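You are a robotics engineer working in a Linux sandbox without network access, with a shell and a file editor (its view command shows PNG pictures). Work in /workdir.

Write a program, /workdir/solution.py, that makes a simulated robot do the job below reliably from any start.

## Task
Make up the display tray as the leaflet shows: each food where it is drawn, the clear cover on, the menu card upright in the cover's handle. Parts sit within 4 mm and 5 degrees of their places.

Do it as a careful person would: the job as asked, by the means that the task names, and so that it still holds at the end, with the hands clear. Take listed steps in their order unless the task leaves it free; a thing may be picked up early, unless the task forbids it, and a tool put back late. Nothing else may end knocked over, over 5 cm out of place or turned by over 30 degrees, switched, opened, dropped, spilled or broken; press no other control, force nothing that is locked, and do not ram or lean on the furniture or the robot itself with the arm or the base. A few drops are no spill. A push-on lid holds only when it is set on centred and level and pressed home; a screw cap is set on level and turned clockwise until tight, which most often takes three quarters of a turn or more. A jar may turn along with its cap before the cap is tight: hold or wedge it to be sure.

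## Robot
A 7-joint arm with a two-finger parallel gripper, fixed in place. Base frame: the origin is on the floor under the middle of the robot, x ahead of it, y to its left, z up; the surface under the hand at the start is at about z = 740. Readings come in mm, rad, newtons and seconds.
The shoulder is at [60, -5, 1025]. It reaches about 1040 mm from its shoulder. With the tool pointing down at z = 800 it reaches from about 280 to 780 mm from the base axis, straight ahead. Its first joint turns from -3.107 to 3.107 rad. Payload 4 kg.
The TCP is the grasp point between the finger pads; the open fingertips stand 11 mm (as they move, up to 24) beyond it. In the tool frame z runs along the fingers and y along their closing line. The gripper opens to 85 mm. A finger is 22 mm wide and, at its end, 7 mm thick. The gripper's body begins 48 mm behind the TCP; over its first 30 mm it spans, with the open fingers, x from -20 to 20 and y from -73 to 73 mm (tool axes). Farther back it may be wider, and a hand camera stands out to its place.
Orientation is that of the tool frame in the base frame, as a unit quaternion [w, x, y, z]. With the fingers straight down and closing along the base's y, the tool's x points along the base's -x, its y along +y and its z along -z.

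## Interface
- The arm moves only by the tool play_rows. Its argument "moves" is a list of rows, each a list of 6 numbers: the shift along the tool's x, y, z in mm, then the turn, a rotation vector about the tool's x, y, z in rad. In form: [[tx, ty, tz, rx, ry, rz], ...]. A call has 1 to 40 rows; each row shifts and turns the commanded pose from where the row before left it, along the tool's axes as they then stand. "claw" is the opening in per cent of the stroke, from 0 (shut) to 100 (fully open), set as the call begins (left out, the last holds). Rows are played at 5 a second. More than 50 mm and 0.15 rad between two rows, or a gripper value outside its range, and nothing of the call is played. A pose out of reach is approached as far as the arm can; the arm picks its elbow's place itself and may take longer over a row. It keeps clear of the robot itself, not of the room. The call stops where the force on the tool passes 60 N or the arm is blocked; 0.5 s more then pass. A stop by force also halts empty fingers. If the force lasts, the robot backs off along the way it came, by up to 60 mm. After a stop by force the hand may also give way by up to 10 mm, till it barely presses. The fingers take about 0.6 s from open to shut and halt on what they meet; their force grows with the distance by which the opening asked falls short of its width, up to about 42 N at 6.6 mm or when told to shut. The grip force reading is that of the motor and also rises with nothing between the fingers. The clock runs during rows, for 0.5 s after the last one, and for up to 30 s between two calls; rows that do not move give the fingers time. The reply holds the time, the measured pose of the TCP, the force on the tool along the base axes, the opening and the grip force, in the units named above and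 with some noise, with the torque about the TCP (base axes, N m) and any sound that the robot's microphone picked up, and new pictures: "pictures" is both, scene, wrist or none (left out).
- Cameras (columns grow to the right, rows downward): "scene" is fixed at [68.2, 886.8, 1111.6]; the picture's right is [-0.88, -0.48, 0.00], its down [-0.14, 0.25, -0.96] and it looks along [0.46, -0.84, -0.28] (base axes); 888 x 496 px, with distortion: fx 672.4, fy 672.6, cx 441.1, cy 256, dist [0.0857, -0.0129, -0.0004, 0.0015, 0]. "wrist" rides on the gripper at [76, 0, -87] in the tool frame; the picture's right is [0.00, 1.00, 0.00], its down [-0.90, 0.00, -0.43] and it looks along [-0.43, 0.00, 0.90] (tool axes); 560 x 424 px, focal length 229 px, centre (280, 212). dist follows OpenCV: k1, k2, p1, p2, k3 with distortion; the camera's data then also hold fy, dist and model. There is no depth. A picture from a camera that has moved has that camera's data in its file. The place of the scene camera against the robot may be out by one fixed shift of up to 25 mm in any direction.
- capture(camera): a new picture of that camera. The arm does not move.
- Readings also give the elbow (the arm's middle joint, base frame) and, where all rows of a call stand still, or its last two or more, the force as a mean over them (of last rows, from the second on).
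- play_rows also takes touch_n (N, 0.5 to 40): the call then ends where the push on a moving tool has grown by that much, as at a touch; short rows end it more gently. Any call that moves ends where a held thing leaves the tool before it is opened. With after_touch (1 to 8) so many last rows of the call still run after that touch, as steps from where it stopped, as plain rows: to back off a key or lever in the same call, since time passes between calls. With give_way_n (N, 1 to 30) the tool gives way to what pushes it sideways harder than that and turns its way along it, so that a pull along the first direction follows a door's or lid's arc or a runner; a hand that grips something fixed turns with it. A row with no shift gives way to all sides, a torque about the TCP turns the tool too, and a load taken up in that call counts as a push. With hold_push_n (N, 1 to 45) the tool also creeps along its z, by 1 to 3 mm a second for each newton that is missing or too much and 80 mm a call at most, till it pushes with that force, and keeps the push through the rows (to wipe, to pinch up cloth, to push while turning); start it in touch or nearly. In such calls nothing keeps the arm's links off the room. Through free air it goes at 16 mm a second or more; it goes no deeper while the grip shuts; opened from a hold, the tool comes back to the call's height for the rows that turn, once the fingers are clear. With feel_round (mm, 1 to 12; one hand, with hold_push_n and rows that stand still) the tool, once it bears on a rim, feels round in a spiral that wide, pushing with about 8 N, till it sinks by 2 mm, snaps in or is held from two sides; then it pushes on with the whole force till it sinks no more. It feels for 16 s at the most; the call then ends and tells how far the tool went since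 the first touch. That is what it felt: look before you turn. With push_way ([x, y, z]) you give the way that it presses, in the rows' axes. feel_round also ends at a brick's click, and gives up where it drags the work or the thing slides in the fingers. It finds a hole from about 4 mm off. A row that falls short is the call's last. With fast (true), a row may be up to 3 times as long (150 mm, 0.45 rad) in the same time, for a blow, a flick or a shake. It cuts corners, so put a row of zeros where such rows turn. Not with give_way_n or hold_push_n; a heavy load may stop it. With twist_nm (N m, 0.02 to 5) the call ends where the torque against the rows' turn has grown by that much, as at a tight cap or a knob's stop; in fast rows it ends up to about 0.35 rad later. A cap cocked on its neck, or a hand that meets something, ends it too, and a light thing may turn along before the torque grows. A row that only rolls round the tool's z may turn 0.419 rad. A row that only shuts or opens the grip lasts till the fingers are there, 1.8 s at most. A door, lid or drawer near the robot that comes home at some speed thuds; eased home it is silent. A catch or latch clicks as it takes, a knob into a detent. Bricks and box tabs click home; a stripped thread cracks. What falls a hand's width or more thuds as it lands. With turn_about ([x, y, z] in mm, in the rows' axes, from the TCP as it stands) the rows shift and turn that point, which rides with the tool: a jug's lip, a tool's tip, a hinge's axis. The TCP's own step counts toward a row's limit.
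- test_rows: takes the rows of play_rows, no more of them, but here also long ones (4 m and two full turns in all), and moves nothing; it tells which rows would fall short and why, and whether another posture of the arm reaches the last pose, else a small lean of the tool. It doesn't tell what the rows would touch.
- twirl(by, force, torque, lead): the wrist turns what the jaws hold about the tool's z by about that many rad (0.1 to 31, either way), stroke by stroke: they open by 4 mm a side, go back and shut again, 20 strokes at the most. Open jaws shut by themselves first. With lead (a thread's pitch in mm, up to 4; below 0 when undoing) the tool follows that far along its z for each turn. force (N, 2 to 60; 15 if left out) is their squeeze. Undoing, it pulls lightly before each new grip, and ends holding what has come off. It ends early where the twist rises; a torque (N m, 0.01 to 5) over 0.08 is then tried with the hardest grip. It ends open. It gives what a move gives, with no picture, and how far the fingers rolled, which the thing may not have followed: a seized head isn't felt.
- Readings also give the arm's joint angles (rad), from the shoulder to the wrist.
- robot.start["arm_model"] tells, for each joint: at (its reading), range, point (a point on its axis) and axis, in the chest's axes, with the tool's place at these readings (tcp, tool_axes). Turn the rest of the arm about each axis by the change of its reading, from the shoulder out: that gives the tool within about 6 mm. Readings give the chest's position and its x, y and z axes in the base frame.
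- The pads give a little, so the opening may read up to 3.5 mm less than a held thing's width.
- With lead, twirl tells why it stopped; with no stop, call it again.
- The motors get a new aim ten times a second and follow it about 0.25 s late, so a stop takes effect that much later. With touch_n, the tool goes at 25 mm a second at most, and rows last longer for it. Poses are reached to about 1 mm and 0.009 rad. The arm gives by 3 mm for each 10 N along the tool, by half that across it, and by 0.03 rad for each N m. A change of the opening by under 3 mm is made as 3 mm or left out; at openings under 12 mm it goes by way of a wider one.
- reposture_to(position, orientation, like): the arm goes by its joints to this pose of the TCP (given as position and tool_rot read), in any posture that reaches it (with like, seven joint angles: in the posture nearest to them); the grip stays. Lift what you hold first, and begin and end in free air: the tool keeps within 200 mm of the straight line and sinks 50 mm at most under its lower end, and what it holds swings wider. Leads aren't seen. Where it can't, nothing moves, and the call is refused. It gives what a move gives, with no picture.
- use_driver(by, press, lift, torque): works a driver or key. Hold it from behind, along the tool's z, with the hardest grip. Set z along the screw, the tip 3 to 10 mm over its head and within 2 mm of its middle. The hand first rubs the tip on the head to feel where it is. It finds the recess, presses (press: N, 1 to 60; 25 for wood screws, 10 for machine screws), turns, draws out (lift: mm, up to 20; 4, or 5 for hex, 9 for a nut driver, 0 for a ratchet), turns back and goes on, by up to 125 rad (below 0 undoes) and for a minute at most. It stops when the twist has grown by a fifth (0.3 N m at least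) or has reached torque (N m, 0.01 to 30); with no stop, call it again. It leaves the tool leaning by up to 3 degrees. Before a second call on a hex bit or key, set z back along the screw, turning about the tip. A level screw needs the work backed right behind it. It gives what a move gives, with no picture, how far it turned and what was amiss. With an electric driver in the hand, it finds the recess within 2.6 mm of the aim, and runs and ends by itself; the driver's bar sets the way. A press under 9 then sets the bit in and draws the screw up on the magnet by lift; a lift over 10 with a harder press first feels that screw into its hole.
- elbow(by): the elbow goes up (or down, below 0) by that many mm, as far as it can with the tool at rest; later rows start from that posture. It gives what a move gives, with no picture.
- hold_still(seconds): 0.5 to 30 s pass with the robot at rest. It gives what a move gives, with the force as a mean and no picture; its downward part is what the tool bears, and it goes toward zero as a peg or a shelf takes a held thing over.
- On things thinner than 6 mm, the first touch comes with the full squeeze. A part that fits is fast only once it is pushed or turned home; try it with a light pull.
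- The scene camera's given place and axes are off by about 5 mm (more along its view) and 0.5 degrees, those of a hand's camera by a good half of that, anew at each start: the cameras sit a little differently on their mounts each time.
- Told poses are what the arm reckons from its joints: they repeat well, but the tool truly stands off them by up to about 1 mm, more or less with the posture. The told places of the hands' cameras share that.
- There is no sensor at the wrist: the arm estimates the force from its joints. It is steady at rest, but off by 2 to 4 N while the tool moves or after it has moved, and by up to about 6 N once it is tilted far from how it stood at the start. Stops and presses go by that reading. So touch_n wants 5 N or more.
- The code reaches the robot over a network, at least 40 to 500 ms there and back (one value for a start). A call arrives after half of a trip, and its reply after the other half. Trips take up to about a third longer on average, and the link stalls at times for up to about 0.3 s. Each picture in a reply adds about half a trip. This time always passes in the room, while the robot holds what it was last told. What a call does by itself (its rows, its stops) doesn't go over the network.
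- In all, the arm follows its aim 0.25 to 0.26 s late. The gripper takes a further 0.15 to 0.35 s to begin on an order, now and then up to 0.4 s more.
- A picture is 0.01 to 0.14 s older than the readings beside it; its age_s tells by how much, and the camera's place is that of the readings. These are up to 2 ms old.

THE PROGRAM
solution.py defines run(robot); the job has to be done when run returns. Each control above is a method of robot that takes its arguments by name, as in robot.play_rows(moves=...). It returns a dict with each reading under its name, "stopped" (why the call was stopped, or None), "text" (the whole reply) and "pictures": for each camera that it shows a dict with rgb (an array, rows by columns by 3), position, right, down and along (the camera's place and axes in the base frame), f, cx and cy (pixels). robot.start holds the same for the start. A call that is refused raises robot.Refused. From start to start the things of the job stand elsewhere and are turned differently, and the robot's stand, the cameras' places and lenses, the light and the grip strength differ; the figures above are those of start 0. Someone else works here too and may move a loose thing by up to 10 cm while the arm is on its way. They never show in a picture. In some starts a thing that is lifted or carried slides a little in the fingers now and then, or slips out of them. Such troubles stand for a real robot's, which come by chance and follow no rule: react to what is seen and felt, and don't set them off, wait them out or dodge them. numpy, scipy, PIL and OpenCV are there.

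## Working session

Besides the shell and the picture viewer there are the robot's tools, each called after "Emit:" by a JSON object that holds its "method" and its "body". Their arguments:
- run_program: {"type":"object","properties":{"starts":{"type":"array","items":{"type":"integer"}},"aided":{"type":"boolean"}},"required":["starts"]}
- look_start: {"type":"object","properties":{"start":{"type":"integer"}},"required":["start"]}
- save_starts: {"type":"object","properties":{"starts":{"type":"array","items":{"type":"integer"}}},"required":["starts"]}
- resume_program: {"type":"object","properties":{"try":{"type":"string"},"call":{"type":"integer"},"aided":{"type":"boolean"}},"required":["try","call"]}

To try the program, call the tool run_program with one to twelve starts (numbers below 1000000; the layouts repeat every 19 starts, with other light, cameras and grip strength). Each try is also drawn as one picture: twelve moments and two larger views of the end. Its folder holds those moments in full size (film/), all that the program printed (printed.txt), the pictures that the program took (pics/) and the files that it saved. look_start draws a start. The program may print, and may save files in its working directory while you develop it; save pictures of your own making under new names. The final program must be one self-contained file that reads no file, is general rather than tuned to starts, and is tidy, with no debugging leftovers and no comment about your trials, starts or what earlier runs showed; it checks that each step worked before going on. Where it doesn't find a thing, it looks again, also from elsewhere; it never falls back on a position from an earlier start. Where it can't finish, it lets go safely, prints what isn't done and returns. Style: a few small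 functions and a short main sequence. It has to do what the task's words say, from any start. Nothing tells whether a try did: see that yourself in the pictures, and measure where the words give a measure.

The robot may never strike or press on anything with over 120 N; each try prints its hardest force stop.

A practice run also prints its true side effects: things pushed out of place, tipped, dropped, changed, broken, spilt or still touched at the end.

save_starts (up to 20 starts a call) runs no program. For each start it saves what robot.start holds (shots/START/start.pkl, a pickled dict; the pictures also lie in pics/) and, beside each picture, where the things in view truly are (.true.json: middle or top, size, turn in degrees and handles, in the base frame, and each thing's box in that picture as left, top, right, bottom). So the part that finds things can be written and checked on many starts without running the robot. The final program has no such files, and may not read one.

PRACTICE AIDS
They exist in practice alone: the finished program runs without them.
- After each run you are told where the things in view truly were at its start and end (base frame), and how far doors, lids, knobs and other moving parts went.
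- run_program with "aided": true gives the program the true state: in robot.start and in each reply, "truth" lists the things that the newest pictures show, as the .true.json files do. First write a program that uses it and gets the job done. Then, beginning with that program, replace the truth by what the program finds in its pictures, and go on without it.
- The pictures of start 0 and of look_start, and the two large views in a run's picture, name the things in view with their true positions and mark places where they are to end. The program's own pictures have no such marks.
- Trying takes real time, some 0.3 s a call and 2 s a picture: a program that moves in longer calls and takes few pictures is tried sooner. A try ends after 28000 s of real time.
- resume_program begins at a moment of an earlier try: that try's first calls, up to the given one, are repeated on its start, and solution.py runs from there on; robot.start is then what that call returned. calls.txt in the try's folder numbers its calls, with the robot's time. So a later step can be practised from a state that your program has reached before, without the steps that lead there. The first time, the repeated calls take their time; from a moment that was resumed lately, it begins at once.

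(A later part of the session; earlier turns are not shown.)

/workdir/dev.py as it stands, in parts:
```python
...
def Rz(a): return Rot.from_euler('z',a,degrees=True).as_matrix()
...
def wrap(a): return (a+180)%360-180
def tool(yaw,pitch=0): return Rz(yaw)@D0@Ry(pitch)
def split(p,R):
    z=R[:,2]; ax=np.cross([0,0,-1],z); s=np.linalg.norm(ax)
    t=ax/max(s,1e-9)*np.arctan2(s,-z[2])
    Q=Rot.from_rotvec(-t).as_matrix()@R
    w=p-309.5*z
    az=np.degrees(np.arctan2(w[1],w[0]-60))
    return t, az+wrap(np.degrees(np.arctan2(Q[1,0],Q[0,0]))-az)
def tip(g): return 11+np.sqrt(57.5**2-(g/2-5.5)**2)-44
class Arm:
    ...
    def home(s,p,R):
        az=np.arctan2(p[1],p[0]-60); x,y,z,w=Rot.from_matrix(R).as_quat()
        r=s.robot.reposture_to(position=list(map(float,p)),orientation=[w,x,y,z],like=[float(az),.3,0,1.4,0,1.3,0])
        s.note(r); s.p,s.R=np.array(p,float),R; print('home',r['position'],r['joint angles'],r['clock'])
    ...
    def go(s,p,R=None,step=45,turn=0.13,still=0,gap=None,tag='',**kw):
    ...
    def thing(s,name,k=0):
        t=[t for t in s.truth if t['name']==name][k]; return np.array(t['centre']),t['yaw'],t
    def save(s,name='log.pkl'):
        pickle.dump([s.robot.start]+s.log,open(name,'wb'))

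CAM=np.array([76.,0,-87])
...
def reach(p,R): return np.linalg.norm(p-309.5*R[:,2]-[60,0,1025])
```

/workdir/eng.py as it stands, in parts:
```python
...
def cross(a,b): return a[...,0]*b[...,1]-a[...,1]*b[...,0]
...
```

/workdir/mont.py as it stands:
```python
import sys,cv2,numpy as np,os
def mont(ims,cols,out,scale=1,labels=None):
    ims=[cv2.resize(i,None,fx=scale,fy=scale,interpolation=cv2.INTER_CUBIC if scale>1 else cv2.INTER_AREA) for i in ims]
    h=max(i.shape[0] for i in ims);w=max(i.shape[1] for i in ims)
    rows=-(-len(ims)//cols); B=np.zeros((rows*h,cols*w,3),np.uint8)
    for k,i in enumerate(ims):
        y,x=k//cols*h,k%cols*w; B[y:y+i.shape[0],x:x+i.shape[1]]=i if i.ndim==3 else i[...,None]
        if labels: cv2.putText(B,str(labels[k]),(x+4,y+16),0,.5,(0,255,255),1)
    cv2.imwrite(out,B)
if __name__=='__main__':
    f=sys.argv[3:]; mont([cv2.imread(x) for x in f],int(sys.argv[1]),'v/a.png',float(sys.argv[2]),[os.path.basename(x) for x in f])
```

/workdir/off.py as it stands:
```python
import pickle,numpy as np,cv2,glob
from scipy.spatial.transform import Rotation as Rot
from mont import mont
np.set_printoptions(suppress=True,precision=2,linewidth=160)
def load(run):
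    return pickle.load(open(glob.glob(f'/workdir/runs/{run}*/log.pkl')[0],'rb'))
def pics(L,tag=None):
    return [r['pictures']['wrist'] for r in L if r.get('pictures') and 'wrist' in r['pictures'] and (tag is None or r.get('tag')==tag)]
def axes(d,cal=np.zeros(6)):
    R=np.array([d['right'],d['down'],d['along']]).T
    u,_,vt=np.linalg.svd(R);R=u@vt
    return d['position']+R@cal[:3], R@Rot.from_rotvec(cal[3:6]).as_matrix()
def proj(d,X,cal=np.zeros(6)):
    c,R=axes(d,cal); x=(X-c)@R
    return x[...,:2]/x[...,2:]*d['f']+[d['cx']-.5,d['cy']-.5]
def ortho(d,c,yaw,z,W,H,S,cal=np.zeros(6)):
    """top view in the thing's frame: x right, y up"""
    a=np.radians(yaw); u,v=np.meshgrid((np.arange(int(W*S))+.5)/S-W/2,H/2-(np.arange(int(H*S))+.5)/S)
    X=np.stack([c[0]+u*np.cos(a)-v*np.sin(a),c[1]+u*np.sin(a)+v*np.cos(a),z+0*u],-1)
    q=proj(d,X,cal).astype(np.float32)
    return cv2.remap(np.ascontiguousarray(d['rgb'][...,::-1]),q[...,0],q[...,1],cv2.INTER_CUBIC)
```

View /workdir/v/a.png

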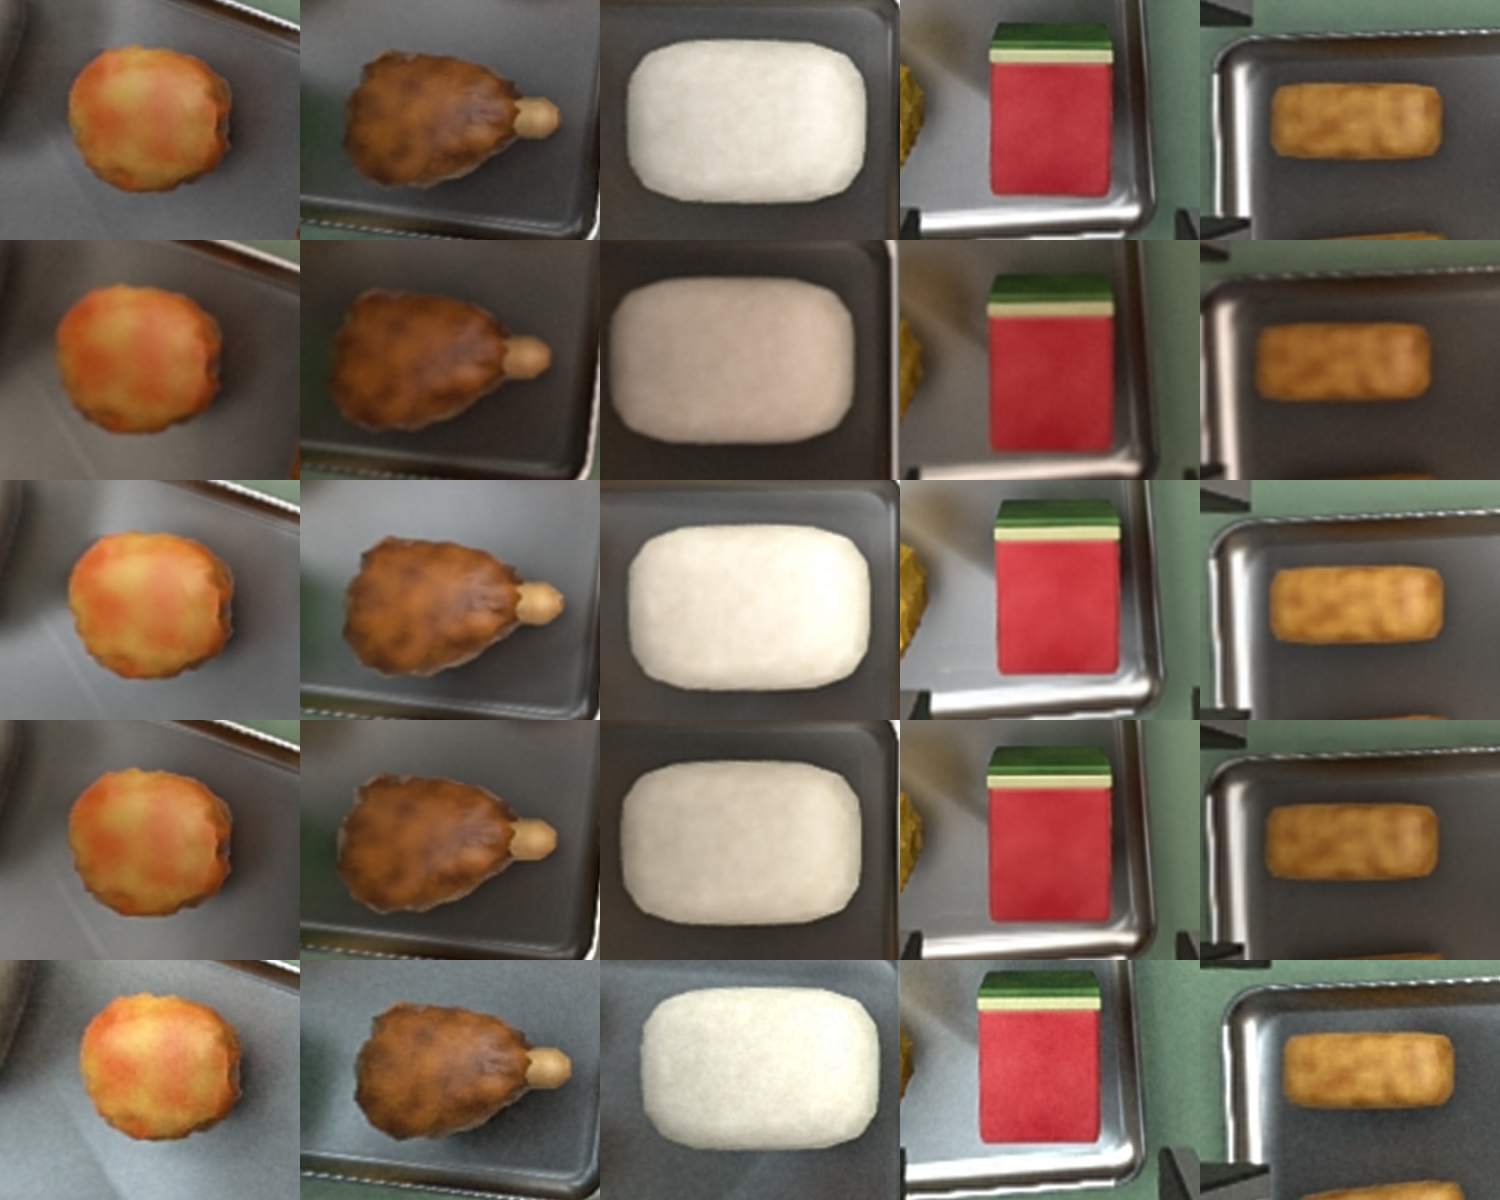

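```bash
cd /workdir && cat > solution.py <<'E'
import sys; sys.path.insert(0,'/workdir')
from dev import *
def run(robot):
    a=Arm(robot); a.loud=False
    a.home([500,0,1050],tool(0,20))
    def tray():
        c,yaw,t=a.thing('display tray'); return c,yaw-90
    def W(u,v,z):
        c,y=tray(); return np.r_[c[:2],0]+Rz(y)@[u,v,z]
    g=25; tp=tip(g)
    R=tool(tray()[1],0)
    if abs(wrap(tray()[1]))>120: R=tool(tray()[1]+180,0)
    a.go(W(0,-54,860),R,gap=g,pictures='both')
    for u,v in ((0,-54),(-50,45)):
        a.go(W(u,v,830)); a.go(W(u,v,752+tp))
        r=a.go(W(u,v,736+tp),step=1,touch_n=6); print('floor',a.p[2]-tp,r['wrist_force'],r['stopped'])
        a.go(W(u,v,830))
    a.go(W(33,-5+10,830)); a.go(W(38,0,795+tp));r=a.go(W(38,0,778+tp),step=1,touch_n=6); print('top',a.p[2]-tp,r['wrist_force'],r['stopped']); a.go(W(38,0,830))
    for h in (36,30,24,18,12,8,4):
      out=[]
      for s in (1,-1):
        c0,y0=tray(); p0=W(0,-54,743+h+tp); p1=W(0,-54+s*26,743+h+tp)
        a.go(W(0,-54,830)); r=a.go(p0,step=10,touch_n=10)
        if r['stopped']: print('stop',h,a.p[2]-tp)
        r=a.go(p1,step=2); F=r['wrist_force']; reached=(Rz(-y0)@(np.array(r['position'])-np.r_[c0[:2],0]))[1]
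        a.go(p0,step=5); a.go([*p0[:2],860],pictures='wrist')
        c1,y1=tray(); d=Rz(-y0)@(c1-c0)
        out.append('contact at v=%.1f (pad face %.1f) dyaw %d F %s'%(reached-d[1],reached-d[1]+s*g/2,y1-y0,F))
      print(h,*out)
    a.save()
E
```

```text
(no output)
```

Emit:
{"method": "run_program", "body": {"starts": [3], "aided": true}}

```text
start 3: the program ran to its end; ended at 171 s after 84 calls; force stops 0; side effects: none; picture: runs/008_start3/film.png
truly, at the start (base frame, mm): display tray middle [595.0, -70.0, 763.0], turned -95.0 degrees; rice block middle [571.0, 429.0, 763.0], turned 1.0 degrees; vegetable fritter middle [576.0, 347.0, 755.0], turned -69.0 degrees; fried chicken piece middle [574.0, 266.0, 759.0], turned 8.0 degrees; tempeh finger middle [467.0, 446.0, 753.0], turned -1.0 degrees; tempeh finger middle [470.0, 393.0, 753.0], turned 4.0 degrees; corn round middle [469.0, 328.0, 761.0], turned -89.0 degrees; watermelon block middle [473.0, 257.0, 757.0], turned -93.0 degrees; clear tray cover middle [640.0, -391.0, 776.0], turned 98.0 degrees; menu card middle [783.0, 185.0, 778.0], turned -88.0 degrees
truly, at the end (base frame, mm): display tray middle [592.0, -87.0, 763.0], turned -96.0 degrees; rice block middle [571.0, 429.0, 763.0], turned 1.0 degrees; vegetable fritter middle [576.0, 347.0, 755.0], turned -69.0 degrees; fried chicken piece middle [574.0, 266.0, 759.0], turned 8.0 degrees; tempeh finger middle [467.0, 446.0, 753.0], turned -1.0 degrees; tempeh finger middle [470.0, 393.0, 753.0], turned 4.0 degrees; corn round middle [469.0, 328.0, 761.0], turned -89.0 degrees; watermelon block middle [473.0, 257.0, 757.0], turned -93.0 degrees; clear tray cover middle [640.0, -391.0, 776.0],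 turned 98.0 degrees; menu card middle [783.0, 185.0, 778.0], turned -88.0 degrees; card stand middle [784.0, 185.0, 751.0], turned 2.0 degrees; leaflet middle [929.0, -10.0, 873.0], turned -90.0 degrees; portion pan middle [521.0, 350.0, 746.0], turned -89.0 degrees
 got {'stopped in row 13': "the force on the tool changed by as much as was asked; the commanded pose now lies on the row's line, as far along as the tool got"}
floor 743.2276774609618 [-1.0, 0.9, -0.2] stopped in row 13: the force on the tool changed by as much as was asked; the commanded pose now lies on the row's line, as far along as the tool got
go  [ 640.9 -119.2  760.1] err [-0.1 -0.1  7.2] [-0.1  0.  -0. ] F [-0.4, 0.4, 0.8] gap 25.2 0.1 [-0.2  1.  -0.1  1.3  0.1  0.9  0.1] stopped in row 15: the force on the tool changed by as much as was asked; the commanded pose now lies on the row's line, as far along as the tool got {'stopped in row 15': "the force on the tool changed by as much as was asked; the commanded pose now lies on the row's line, as far along as the tool got"}
floor 743.2276774609618 [-0.4, 0.4, 0.8] stopped in row 15: the force on the tool changed by as much as was asked; the commanded pose now lies on the row's line, as far along as the tool got
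go  [557.1 -66.7 802.1] err [ 0.3 -0.4  6.2] [0. 0. 0.] F [-0.7, 0.5, 0.3] gap 25.2 0.0 [-0.2  0.7 -0.1  1.6  0.1  0.8 -0. ] stopped in row 15: the force on the tool changed by as much as was asked; the commanded pose now lies on the row's line, as far along as the tool got {'stopped in row 15': "the force on the tool changed by as much as was asked; the commanded pose now lies on the row's line, as far along as the tool got"}
top 784.2276774609618 [-0.7, 0.5, 0.3] stopped in row 15: the force on the tool changed by as much as was asked; the commanded pose now lies on the row's line, as far along as the tool got
36 contact at v=-32.4 (pad face -19.9) dyaw 0 F [-0.6, 2.0, -0.5] contact at v=-71.5 (pad face -84.0) dyaw 0 F [-0.8, -1.3, 1.6]
30 contact at v=-38.5 (pad face -26.0) dyaw 0 F [0.2, 1.7, -0.8] contact at v=-69.3 (pad face -81.8) dyaw 0 F [-0.7, -2.0, 0.0]
24 contact at v=-39.1 (pad face -26.6) dyaw 0 F [0.4, 0.6, -0.1] contact at v=-68.1 (pad face -80.6) dyaw 0 F [-0.1, -1.2, 0.6]
18 contact at v=-38.7 (pad face -26.2) dyaw 0 F [-0.3, 1.0, -0.4] contact at v=-66.7 (pad face -79.2) dyaw 0 F [0.5, -1.0, -0.7]
12 contact at v=-39.1 (pad face -26.6) dyaw 0 F [-0.2, 1.4, -0.1] contact at v=-65.7 (pad face -78.2) dyaw 0 F [0.0, -1.4, 0.1]
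8 contact at v=-39.7 (pad face -27.2) dyaw 0 F [-0.4, 0.8, 0.3] contact at v=-65.9 (pad face -78.4) dyaw -1 F [-0.8, -1.2, 1.1]
4 contact at v=-38.4 (pad face -25.9) dyaw 1 F [0.5, 0.7, -0.2] contact at v=-66.3 (pad face -78.8) dyaw -1 F [0.3, 0.0, 0.5]
```

```bash
cd /workdir && cat > aided.py <<'E'
import sys; sys.path.insert(0,'/workdir')
from dev import *
NAMES=dict(tray='display tray',rice='rice block',fritter='vegetable fritter',chicken='fried chicken piece',tempeh='tempeh finger',corn='corn round',melon='watermelon block',cover='clear tray cover',card='menu card')
# height, width, asked, turn of tool, anchor x, anchor z, tip z, symmetry
FOOD=dict(rice=(38,54,52.3,0,0,19,10,2),fritter=(22,54,48.5,90,0,11,5,1),chicken=(30,46,43.5,0,-10,15,8,1),tempeh=(19,26,25,0,0,12,9,2),melon=(26,41,40,90,0,15,9,1),corn=(34,46,44.5,0,0,27,22,14))
JOB=[('fritter',-13.3,43.7,90),('rice',-88,43,90),('chicken',83.7,44.5,150),('tempeh',-89,-43,0),('tempeh',-89,-66,0),('melon',89,-51,180),('corn',0,-51,180/14)]
def az(p): return np.degrees(np.arctan2(p[1],p[0]-60))
def rel(p,R): return abs(wrap(split(p,R)[1]-az(p-309.5*R[:,2])))
def lean(p,R,lim=722):
    d=np.array([p[0]-60,p[1],0.]); ax=np.cross([0,0,-1],d/np.linalg.norm(d))
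    for t in range(0,45):
        Q=Rot.from_rotvec(ax*np.radians(t)).as_matrix()@R
        if reach(p,Q)<=lim: break
    return Q
def above(a,c,h,yaw,pitch=0,back=0,**kw):
    """camera h over c"""
    R=tool(yaw,pitch); cam=np.r_[c[:2],c[2]+h]-Rz(yaw)@[back,0,0]
    d=np.array([c[0]-60,c[1],0.]); ax=np.cross([0,0,-1],d/np.linalg.norm(d))
    for t in range(0,45):
        T=Rot.from_rotvec(ax*np.radians(t)).as_matrix(); Q=T@R; p=c[:3]+T@(cam-c[:3])-Q@CAM
        if reach(p,Q)<=722: break
    return a.go(p,Q,pictures='wrist',**kw)
def get(a,n,near=None):
    T=[t for t in a.truth if t['name']==NAMES[n]]
    t=T[0] if near is None else min(T,key=lambda t:np.hypot(*(np.array(t['centre'][:2])-near[:2])))
    return np.array([*t['centre'][:2],t['foot_top_z'][0],t['yaw']-(90 if n=='tray' else 0),t['tilt']],float)
def inT(T,p): return np.r_[(Rz(-T[3])@(p[:3]-T[:3])),wrap(p[3]-T[3]),p[4]].round(1)
def onT(T,u,v,z,yaw=0): return np.r_[T[:3]+Rz(T[3])@[u,v,z],T[3]+yaw]
def hand(n,p,turn,pitch):
    h,w,ask,_,ax,azz,tz,_=FOOD[n]; R=tool(p[3]+turn,pitch); c,s=np.cos(np.radians(pitch)),abs(np.sin(np.radians(pitch)))
    d=(azz-max(tz,3+11*s))/c
    return p[:3]+Rz(p[3])@[ax,0,azz]+(d-tip(w))*R[:,2],R
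def plan(n,p,q):
    best=None
    for turn in (FOOD[n][3],FOOD[n][3]+180) if n!='corn' else np.arange(14)*360/14:
      for sym in np.arange(FOOD[n][7])*360/FOOD[n][7]:
        if n=='corn' and abs(wrap(2*(turn+sym+180/14)))<179 and abs(abs(wrap(turn+sym+180/14))-90)>1: continue
        for pitch in range(-12,28,3):
            c=abs(pitch)
            for x in (p,q+[0,0,0,sym]):
                P,R=hand(n,x,turn,pitch); c+=3*max(0,reach(P+[0,0,30],R)-722)+rel(P,R)/30+max(0,rel(P,R)-135)/2
            if best is None or c<best[0]: best=(c,turn,sym,pitch)
    return best
def food(a,n,u,v,yaw,k,p):
    h,w,ask=FOOD[n][:3]; T=get(a,'tray'); q=onT(T,u,v,2,yaw); p=get(a,n,p)
    c,turn,sym,pitch=plan(n,p[:4],q)
    above(a,p[:3]+[0,0,h/2],160,p[3]+turn,tag=n+':top',gap=85)
    for i in range(3):
        p=get(a,n,p); c,turn,sym,pitch=plan(n,p[:4],q); P,R=hand(n,p,turn,pitch)
        H=P-R[:,2]*50; a.go(H,lean(H,R,728),gap=w+14,pictures='wrist',tag=n+':hover'); p1=get(a,n,p)
        if np.abs(p1-p).max()<2: break
        print('MOVED',n,p,p1)
    a.go(P,R,step=15,pictures='wrist',tag=n+':down')
    if np.abs(get(a,n,p)-p).max()>1.5: print('MOVED at grip',n,p,get(a,n,p))
    a.go(P,R,gap=w+3.5,still=2); r=a.go(P,R,gap=ask,still=3); g0=r['finger_gap'],r['grip_force']
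    H=P+[0,0,75]; a.go(H,lean(H,R),step=25,pictures='wrist',tag=n+':lift')
    def inhand():
        x=get(a,n,a.p); x0=hand(n,x,turn,pitch)[0]; return np.r_[a.R.T@(a.p-x0),wrap(x[3]+turn-split(a.p,a.R)[1]),x[4]].round(1)
    i0=inhand()
    P,R=hand(n,q+[0,0,0,sym],turn,pitch); H=P+[0,0,62]; a.go(H,lean(H,R,728),pictures='wrist',tag=n+':over'); i1=inhand(); g1=a.r['finger_gap'],a.r['grip_force']
    T1=get(a,'tray')
    if np.abs(T1-T).max()>1.5: print('MOVED tray',T,T1)
    T=T1; q=onT(T,u,v,2.5+(10 if k==4 else 0),yaw); P,R=hand(n,q+[0,0,0,sym],turn,pitch)
    a.go(P+[0,0,50],R); r=a.go(P,R,step=10,pictures='wrist',tag=n+':set'); F=r['wrist_force']
    a.go(P,R,gap=max(w+2.5,ask+3.2),still=3); a.go(P+[0,0,50],R,step=15)
    above(a,q[:3]+[0,0,h/2],170,q[3]+sym+turn,tag=n+':placed')
    print('%-7s turn %d pitch %d cost %.0f'%(n,turn,pitch,c),g0,g1,'in hand',i0,i1,'F',F,'placed',inT(get(a,'tray'),get(a,n,q))-[u,v,0,yaw,0],'tray',(get(a,'tray')-T)[[0,1,3]])
    if k==3:
        T=get(a,'tray'); y=min((T[3],T[3]+180),key=lambda y:abs(wrap(y-az(T)))); R=tool(y)
        a.go(onT(T,-89,-70,90)[:3],R,gap=0); a.go(onT(T,-89,-70,7+tip(0))[:3],R,step=15)
        a.go(onT(T,-89,-55,7+tip(0))[:3],R,step=3); a.go(onT(T,-89,-62,7+tip(0))[:3],R,step=5); a.go(onT(T,-89,-62,90)[:3],R,step=20)
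        above(a,q[:3]+[0,0,h/2],170,y,tag=n+':pushed',gap=85)
        print('   pushed',inT(get(a,'tray'),get(a,n,q)),'tray',(get(a,'tray')-T)[[0,1,3]])
def cover(a):
    p=get(a,'cover'); above(a,p[:3]+[0,0,40],260,az(p),pitch=10,tag='cover:top',gap=85); p=get(a,'cover'); T=get(a,'tray')
    def best(y,at): return min((y,y+180),key=lambda y:abs(wrap(y-az(at))))
    y=best(p[3]+90,p); z=np.array([0,0,48+tip(22)]); P=p[:3]+z
    pitch=next((t for t in range(0,26) if reach(P+[0,0,15],tool(y,t))<724),None)
    if pitch is None:
        R=lean(P+[0,0,25],tool(y)); a.go(P+[0,0,70],lean(P+[0,0,70],tool(y)),gap=45); a.go(P+[0,0,10],R,step=15); a.go(P+[0,0,10],R,gap=30,still=2)
        d=np.array([P[0]-60,P[1],0]); D=P-d/np.linalg.norm(d)*(np.linalg.norm(d)-708)
        a.go(D+[0,0,10],R,step=8); a.go(a.p,R,gap=45,still=2); a.go(D+[0,0,70],R,step=20)
        p0=p; above(a,D-z+[0,0,40],260,az(p),pitch=10,tag='cover:top',gap=85); p=get(a,'cover'); print('dragged',p0,p); y=best(p[3]+90,p); P=p[:3]+z; pitch=0
    R=tool(y,pitch); a.go(P+[0,0,60],lean(P+[0,0,60],R,728),gap=45,pictures='wrist',tag='cover:hover')
    if np.abs(get(a,'cover')-p).max()>1.5: print('MOVED cover',p,get(a,'cover')); p=get(a,'cover'); y=best(p[3]+90,p); P=p[:3]+z; R=tool(y,pitch); a.go(P+[0,0,60],R)
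    a.go(P,R,step=15); r=a.go(P,R,gap=0,still=4); print('cover grip',r['finger_gap'],r['grip_force'],'pitch',pitch)
    H=P+[0,0,75]; r=a.go(H,lean(H,R,728),step=15,pictures='wrist',tag='cover:lift',still=3); print('  lifted',get(a,'cover')-p,r['wrist_force'])
    R=tool(best(T[3],T),pitch); P=T[:3]+z
    a.go(P+[0,0,70],R,step=30,turn=.09,pictures='wrist',tag='cover:over'); T=get(a,'tray'); x=inT(T,get(a,'cover')); print('  over',x)
    P=T[:3]+z; a.go(P+[0,0,52],R,step=10,pictures='wrist',tag='cover:low'); r=a.go(P+[0,0,25],R,step=2,touch_n=8,pictures='wrist',tag='cover:set'); print('  touch',a.p[2]-z[2],inT(get(a,'tray'),get(a,'cover')),r['wrist_force'])
    r=a.go(a.p-[0,0,9],R,step=1,touch_n=25,pictures='wrist',tag='cover:press'); print('  press',a.p[2]-z[2],inT(get(a,'tray'),get(a,'cover')),r['wrist_force'],[l for l in r['text'].split('\n') if 'sound' in l or 'click' in l])
    a.go(a.p,R,gap=45,still=3); a.go(a.p+[0,0,50],R,step=15)
    above(a,T[:3]+[0,0,60],250,best(T[3]+90,T),pitch=10,tag='cover:placed',gap=85); print('  placed',inT(get(a,'tray'),get(a,'cover')))
def card(a,lap=7):
    def best(y,at): return min((y,y+180),key=lambda y:abs(wrap(y-az(at))))
    p=get(a,'card'); a.go([a.p[0],a.p[1],930]); above(a,p[:3]+[0,0,40],190,best(p[3]+90,p),tag='card:top',gap=85); p=get(a,'card')
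    y=best(p[3],p); top=np.r_[p[:2],808]; R=lean(top+[0,0,30],tool(y),730); tilt=np.degrees(np.arccos(-R[2,2]))
    P=top+(lap-tip(2))*R[:,2]
    a.go(P-R[:,2]*45,lean(P-R[:,2]*45,R,730),gap=24,pictures='wrist',tag='card:hover')
    if np.abs(get(a,'card')-p).max()>1.5: print('MOVED card',p,get(a,'card'))
    a.go(P,R,step=10,pictures='wrist',tag='card:down'); r=a.go(P,R,gap=0,still=4,pictures='both',tag='card:grip'); print('card tilt %.0f'%tilt,r['finger_gap'],r['grip_force'],r['wrist_force'],get(a,'card')-p)
    r=a.go(P+[0,0,25],R,step=5,pictures='both',tag='card:lift'); print('  lift',r['finger_gap'],r['grip_force'],r['wrist_force'],get(a,'card')-p)
    H=a.p-Rz(az(p))@[40,0,0]+[0,0,90]; a.go(H,lean(H,tool(y)),step=25)
    c=get(a,'cover'); R=tool(best(c[3]+90,c)); z=np.array([0,0,72+60+tip(2)-lap]); P=c[:3]+z
    a.go(P+[0,0,12],R,pictures='both',tag='card:over'); print('  over',inT(get(a,'tray'),get(a,'card')),a.r['finger_gap'])
    r=a.go(P-[0,0,34],R,step=2,touch_n=6,pictures='wrist',tag='card:set'); print('  touch',(a.p-P).round(1),inT(get(a,'tray'),get(a,'card')),r['wrist_force'])
    a.go(a.p,R,gap=24,still=3); a.go(a.p+[0,0,50],R,step=15)
    above(a,c[:3]+[0,0,90],220,best(c[3],c),tag='card:placed',gap=85); print('  placed',inT(get(a,'tray'),get(a,'card')))
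def run(robot):
    a=Arm(robot); a.loud=False
    try:
        a.home([450,0,1080],tool(0,20))
        for z in (-70,-35,0,35): a.go(np.array([60,0,1090])+Rz(z)@[440,0,0],tool(z,22),pictures='wrist',tag='survey')
        T=get(a,'tray')
        for dy,h in ((-135,250),(-45,200),(45,270),(135,220)):
            above(a,T[:3]+[0,0,44],h,az(T)+dy,pitch=8,tag='tray')
        P0={n:get(a,n) for n in FOOD}
        far=[np.array(t['centre']) for t in a.truth if t['name']==NAMES['tempeh']]
        for k,(n,u,v,yaw) in enumerate(JOB): food(a,n,u,v,yaw,k,far[k-3] if n=='tempeh' else P0[n])
        cover(a); card(a)
    finally: a.save()
E
cat > solution.py <<'E'
import sys; sys.path.insert(0,'/workdir')
from aided import run
E
sed -i "s/if s.loud or x or r\['stopped'\]: print('go',tag,.*/if s.loud or x or r['stopped']: print('  !go',tag,np.round(p,1),'err',np.round(s.p-p,1),'F',r['wrist_force'],r['finger_gap'],np.round(r['joint angles'],1),(r['stopped'] or str(x))[:70])/" dev.py; grep -n '!go' dev.py
```

```text
51:        if s.loud or x or r['stopped']: print('  !go',tag,np.round(p,1),'err',np.round(s.p-p,1),'F',r['wrist_force'],r['finger_gap'],np.round(r['joint angles'],1),(r['stopped'] or str(x))[:70])
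```

Emit:
{"method": "run_program", "body": {"starts": [0,17], "aided": true}}

```text
start 0: the program ran to its end; ended at 291 s after 123 calls; force stops 0; side effects: none; picture: runs/009_start0/film.png
truly, at the start (base frame, mm): display tray middle [442.0, -10.0, 763.0], turned -46.0 degrees; rice block middle [604.0, 473.0, 763.0], turned 8.0 degrees; vegetable fritter middle [618.0, 392.0, 755.0], turned -62.0 degrees; fried chicken piece middle [624.0, 311.0, 759.0], turned 15.0 degrees; tempeh finger middle [498.0, 479.0, 753.0], turned 6.0 degrees; tempeh finger middle [507.0, 426.0, 753.0], turned 11.0 degrees; corn round middle [513.0, 362.0, 761.0], turned -82.0 degrees; watermelon block middle [525.0, 291.0, 757.0], turned -86.0 degrees; clear tray cover middle [556.0, -341.0, 776.0], turned -94.0 degrees; menu card middle [761.0, 279.0, 778.0], turned -84.0 degrees; leaflet middle [866.0, -48.0, 873.0], turned -89.0 degrees
truly, at the end (base frame, mm): display tray middle [442.0, -10.0, 763.0], turned -46.0 degrees; rice block middle [535.0, 20.0, 762.0], turned -46.0 degrees; vegetable fritter middle [481.0, -32.0, 754.0], turned -51.0 degrees; fried chicken piece middle [414.0, -101.0, 758.0], turned 12.0 degrees; tempeh finger middle [486.0, 73.0, 753.0], turned 44.0 degrees; tempeh finger middle [461.0, 98.0, 753.0], turned 44.0 degrees; corn round middle [408.0, 26.0, 760.0], turned -175.0 degrees; watermelon block middle [344.0, -36.0, 756.0], turned 44.0 degrees; clear tray cover middle [443.0, -11.0, 813.0], turned -46.0 degrees; menu card middle [444.0, -10.0, 865.0], turned -136.0 degrees
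.983, 0.047] 8.1
  !go fritter:over [481.9 -32.2 829.3] err [ 61.9 189.3   6.4] F [-1.8, 0.2, 0.1] 48.8 [ 0.1  0.7 -0.4  1.6  0.3  0.9  0.1] stopped in row 6: the held thing left the tool; the commanded pose is 
fritter turn 90 pitch 0 cost 2 (49.2, 2.3) (48.8, 1.7) in hand [ 0.  0. -1. -2.  0.] [ 0.7  0.4 -3.4 -5.8  3. ] F [0.3, 0.7, 2.5] placed [ 0.5 -0.8  3.  -5.   0. ] tray [0. 0. 0.]
rice    turn 0 pitch 3 cost 6 (52.8, 1.2) (52.8, 1.1) in hand [ 1.   0.1 -0.9  0.   0. ] [-0.  -0.3 -0.   0.   0. ] F [0.4, 1.2, 0.6] placed [0.3 0.  3.  0.  0. ] tray [0. 0. 0.]
chicken turn 0 pitch 0 cost 1 (45.6, 7.9) (45.6, 6.6) in hand [-1.  -0.3 -1.   0.   0. ] [-0.1 -0.5 -3.  -2.   2. ] F [1.6, -0.4, 5.6] placed [ 0.4  0.8  3.  -2.   0. ] tray [0. 0. 0.]
tempeh  turn 0 pitch 0 cost 2 (25.6, 0.2) (25.6, 0.6) in hand [0. 0. 0. 0. 0.] [-0.8 -0.4  0.   0.   0. ] F [-1.9, 0.5, 2.1] placed [  -0.1    1.1    3.  -180.     0. ] tray [0. 0. 0.]
   pushed [ -88.6  -29.8    3.  -180.     0. ] tray [0. 0. 0.]
tempeh  turn 0 pitch 0 cost 2 (25.6, 2.0) (25.6, 2.2) in hand [0. 0. 0. 0. 0.] [-0.4 -0.8 -1.   0.   0. ] F [-0.2, 1.4, -0.9] placed [   0.3    1.5    3.  -180.     0. ] tray [0. 0. 0.]
melon   turn 90 pitch 0 cost 9 (40.8, 1.3) (40.8, 0.3) in hand [0. 0. 1. 0. 0.] [ 0.9  0.3 -1.   0.   1. ] F [0.9, 1.3, -0.2] placed [  -0.4    1.6    3.  -360.     0. ] tray [0. 0. 0.]
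corn    turn 128 pitch 0 cost 2 (46.0, 4.2) (46.0, 4.6) in hand [-0.7 -0.7 -1.   0.   0. ] [-0.8 -0.2 -1.  -0.4  0. ] F [-1.3, 0.1, 3.8] placed [ -0.6    1.5    3.   -51.86   0.  ] tray [0. 0. 0.]
cover grip 22.0 41.7 pitch 0
  lifted [ 0. -1. 75.  0.  0.] [-0.9, 0.8, -3.1]
  over [ 0.  0. 71. 90.  0.]
  !go cover:set [442.  -10.  837.2] err [ 0.4 -0.5 11.2] F [-0.7, 1.9, -2.4] 22.0 [-0.3  0.5 -0.4  2.   0.3  0.7  0.5] stopped in row 12: the force on the tool changed by as much as was ask
  touch 776.1636479149832 [-0.   1.4 37.  90.   0. ] [-0.7, 1.9, -2.4]
  press 775.9636479149833 [-0.   1.4 37.  90.   0. ] [-5.0, 1.8, 17.4] []
  placed [-0.   1.4 37.  90.   0. ]
card tilt 7 3.2 36.7 [-2.1, 1.0, 1.8] [ 1.  1.  0.  0. -1.]
  lift 3.2 35.6 [-2.0, 1.2, -0.3] [ 2.  1. 24.  0.  2.]
  over [ -0.    1.4 117.    0.    2. ] 2.8
  !go card:set [443.  -11.  892.3] err [ 0.8  0.  25. ] F [0.1, 2.4, 0.8] 2.8 [-0.4  0.4 -0.4  1.9  0.2  0.9  0.6] stopped in row 13: the force on the tool changed by as much as was ask
  touch [ 0.8  0.  -9. ] [-0.7  2.1 95.   0.   2. ] [0.1, 2.4, 0.8]
  placed [-1.4  1.4 95.   0.   0. ]

start 17: the program ran to its end; ended at 309 s after 123 calls; force stops 0; side effects: none; picture: runs/009_start17/film.png
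truly, at the start (base frame, mm): display tray middle [709.0, -117.0, 763.0], turned -12.0 degrees; rice block middle [709.0, 297.0, 763.0], turned -16.0 degrees; vegetable fritter middle [690.0, 218.0, 755.0], turned -86.0 degrees; fried chicken piece middle [664.0, 141.0, 759.0], turned -9.0 degrees; tempeh finger middle [615.0, 345.0, 753.0], turned -18.0 degrees; tempeh finger middle [602.0, 293.0, 753.0], turned -13.0 degrees; corn round middle [582.0, 232.0, 761.0], turned -106.0 degrees; watermelon block middle [565.0, 162.0, 757.0], turned -110.0 degrees; clear tray cover middle [575.0, -507.0, 776.0], turned 54.0 degrees; menu card middle [872.0, 201.0, 778.0], turned -88.0 degrees
truly, at the end (base frame, mm): display tray middle [709.0, -117.0, 763.0], turned -12.0 degrees; rice block middle [770.0, -39.0, 762.0], turned -12.0 degrees; vegetable fritter middle [754.0, -113.0, 754.0], turned -17.0 degrees; fried chicken piece middle [735.0, -209.0, 758.0], turned 47.0 degrees; tempeh finger middle [615.0, 345.0, 753.0], turned -18.0 degrees; tempeh finger middle [663.0, -17.0, 753.0], turned 78.0 degrees; corn round middle [659.0, -107.0, 760.0], turned -141.0 degrees; watermelon block middle [643.0, -193.0, 756.0], turned 78.0 degrees; clear tray cover middle [710.0, -118.0, 813.0], turned 168.0 degrees; menu card middle [808.0, 96.0, 741.0], turned 3.0 degrees; leaflet middle [995.0, -193.0, 873.0], turned -88.0 degrees; portion pan middle [638.0, 237.0, 746.0], turned -106.0 degrees
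 (49.1, 3.3) (49.1, 2.1) in hand [ 0.  0. -1.  0.  0.] [ 0.   0.5 -2.   0.   0. ] F [0.8, -0.6, 5.1] placed [ 1.  -0.3  3.  -5.   0. ] tray [0. 0. 0.]
  !go  [709.  297.  774.3] err [ 0.3 -0.6 -0.7] F [2.7, -0.1, 1.8] 53.2 [ 0.4  1.3 -0.1  0.4  0.1  1.4 -0.7] stopped in row 4: the held thing left the tool; the commanded pose is 
rice    turn 0 pitch 0 cost 2 (53.2, 0.1) (53.2, 1.2) in hand [ 0. -0. -1.  0.  1.] [-0.4  1.   1.   0.   0. ] F [0.9, 0.7, 0.2] placed [-1.2  1.4  3.   0.   0. ] tray [0. 0. 0.]
chicken turn 0 pitch 0 cost 3 (45.6, 6.4) (45.6, 5.9) in hand [0. 0. 0. 0. 0.] [ 0.7 -0.3 -3.  -1.   3. ] F [-0.1, 2.2, 3.9] placed [ 0.9  0.1  3.  -1.   0. ] tray [0. 0. 0.]
tempeh  turn 0 pitch 0 cost 4 (25.7, 0.4) (25.7, 0.0) in hand [  0.   0. -75.   0.   0.] [-289.8  146.9  -60.   -91.     0. ] F [2.5, 0.3, 3.1] placed [-289.8 -146.9    4.    89.     0. ] tray [0. 0. 0.]
   pushed [-378.8 -189.9    4.    89.     0. ] tray [0. 0. 0.]
tempeh  turn 0 pitch 0 cost 4 (25.7, 2.1) (25.7, 1.7) in hand [ 0.  0. -1.  0.  0.] [ 0.7 -0.2 -1.   0.   0. ] F [-0.3, -0.9, 1.7] placed [   0.7    0.2    3.  -180.     0. ] tray [0. 0. 0.]
melon   turn 270 pitch 0 cost 9 (40.8, 1.2) (40.8, 1.0) in hand [ 0.  0.  0. -0.  0.] [-2.2  0.9  0.   0.   0. ] F [0.5, 0.0, 2.7] placed [  -0.9    2.2    3.  -360.     0. ] tray [0. 0. 0.]
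corn    turn 128 pitch 0 cost 0 (45.9, 3.6) (45.9, 3.8) in hand [ 0.4 -0.9  0.   0.   0. ] [-1.  -0.4  0.  -0.4  0. ] F [1.4, -1.3, 3.1] placed [  0.6    0.     3.   -51.86   0.  ] tray [0. 0. 0.]
cover grip 21.9 32.9 pitch 2
  lifted [ 1.  0. 72.  0.  1.] [2.8, 0.7, 0.1]
  over [  0.8   1.2  61.  -90.    0. ]
  !go cover:set [ 709.  -117.   837.2] err [ 0.2  0.  19.7] F [2.1, -0.9, 1.2] 21.9 [-0.3  1.  -0.3  0.8  0.2  1.3  1.4] stopped in row 8: the force on the tool changed by as much as was aske
  touch 784.6636479149832 [  1.    0.2  37.  -90.    0. ] [2.1, -0.9, 1.2]
  press 784.4636479149833 [  0.8   1.2  37.  -90.    0. ] [-2.0, -0.7, 11.9] []
  placed [  0.8   1.2  37.  -90.    0. ]
card tilt 22 4.3 29.2 [-2.2, 0.5, 3.8] [ 1.  0.  0.  0. -1.]
  lift 3.2 28.3 [2.4, -1.3, 2.1] [10.  1. 25.  0. 14.]
  !go  [826.9 189.8 939.1] err [ 0.8  0.5 -2. ] F [2.5, 0.5, 0.1] 0.0 [ 0.2  1.1 -0.2  0.4  0.2  1.3  1.3] stopped in row 4: the held thing left the tool; the commanded pose is 
  over [-228.9   52.6    0.   105.    90. ] 0.0
  touch [  0.   0. -34.] [-228.9   52.6    0.   105.    90. ] [1.5, 1.1, 2.8]
  placed [-228.9   52.6    0.   105.    90. ]
```

```bash
cd /workdir && python -c "
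from off import *
ims=[]
for s in (0,17):
  L=load(f'009_start{s}')
  for t in ('card:top','card:hover','card:down','card:grip','card:lift','card:over','card:set','card:placed'):
    ims.append(np.ascontiguousarray(pics(L,t)[0]['rgb'][...,::-1]))
mont(ims,4,'v/a.png',.85)
"; head -5 runs/009_start17/printed.txt; head -3 runs/009_start0/printed.txt
```

```text
home [449.9, -0.0, 1080.2] [-0.346, -0.045, -0.321, 1.852, -0.028, 0.983, 0.03] 8.1
fritter turn 90 pitch 0 cost 3 (49.1, 3.3) (49.1, 2.1) in hand [ 0.  0. -1.  0.  0.] [ 0.   0.5 -2.   0.   0. ] F [0.8, -0.6, 5.1] placed [ 1.  -0.3  3.  -5.   0. ] tray [0. 0. 0.]
  !go  [709.  297.  774.3] err [ 0.3 -0.6 -0.7] F [2.7, -0.1, 1.8] 53.2 [ 0.4  1.3 -0.1  0.4  0.1  1.4 -0.7] stopped in row 4: the held thing left the tool; the commanded pose is 
rice    turn 0 pitch 0 cost 2 (53.2, 0.1) (53.2, 1.2) in hand [ 0. -0. -1.  0.  1.] [-0.4  1.   1.   0.   0. ] F [0.9, 0.7, 0.2] placed [-1.2  1.4  3.   0.   0. ] tray [0. 0. 0.]
chicken turn 0 pitch 0 cost 3 (45.6, 6.4) (45.6, 5.9) in hand [0. 0. 0. 0. 0.] [ 0.7 -0.3 -3.  -1.   3. ] F [-0.1, 2.2, 3.9] placed [ 0.9  0.1  3.  -1.   0. ] tray [0. 0. 0.]
home [449.7, -0.2, 1079.9] [-0.463, -0.045, -0.429, 1.85, -0.038, 0.983, 0.047] 8.1
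  !go fritter:over [481.9 -32.2 829.3] err [ 61.9 189.3   6.4] F [-1.8, 0.2, 0.1] 48.8 [ 0.1  0.7 -0.4  1.6  0.3  0.9  0.1] stopped in row 6: the held thing left the tool; the commanded pose is 
fritter turn 90 pitch 0 cost 2 (49.2, 2.3) (48.8, 1.7) in hand [ 0.  0. -1. -2.  0.] [ 0.7  0.4 -3.4 -5.8  3. ] F [0.3, 0.7, 2.5] placed [ 0.5 -0.8  3.  -5.   0. ] tray [0. 0. 0.]
```

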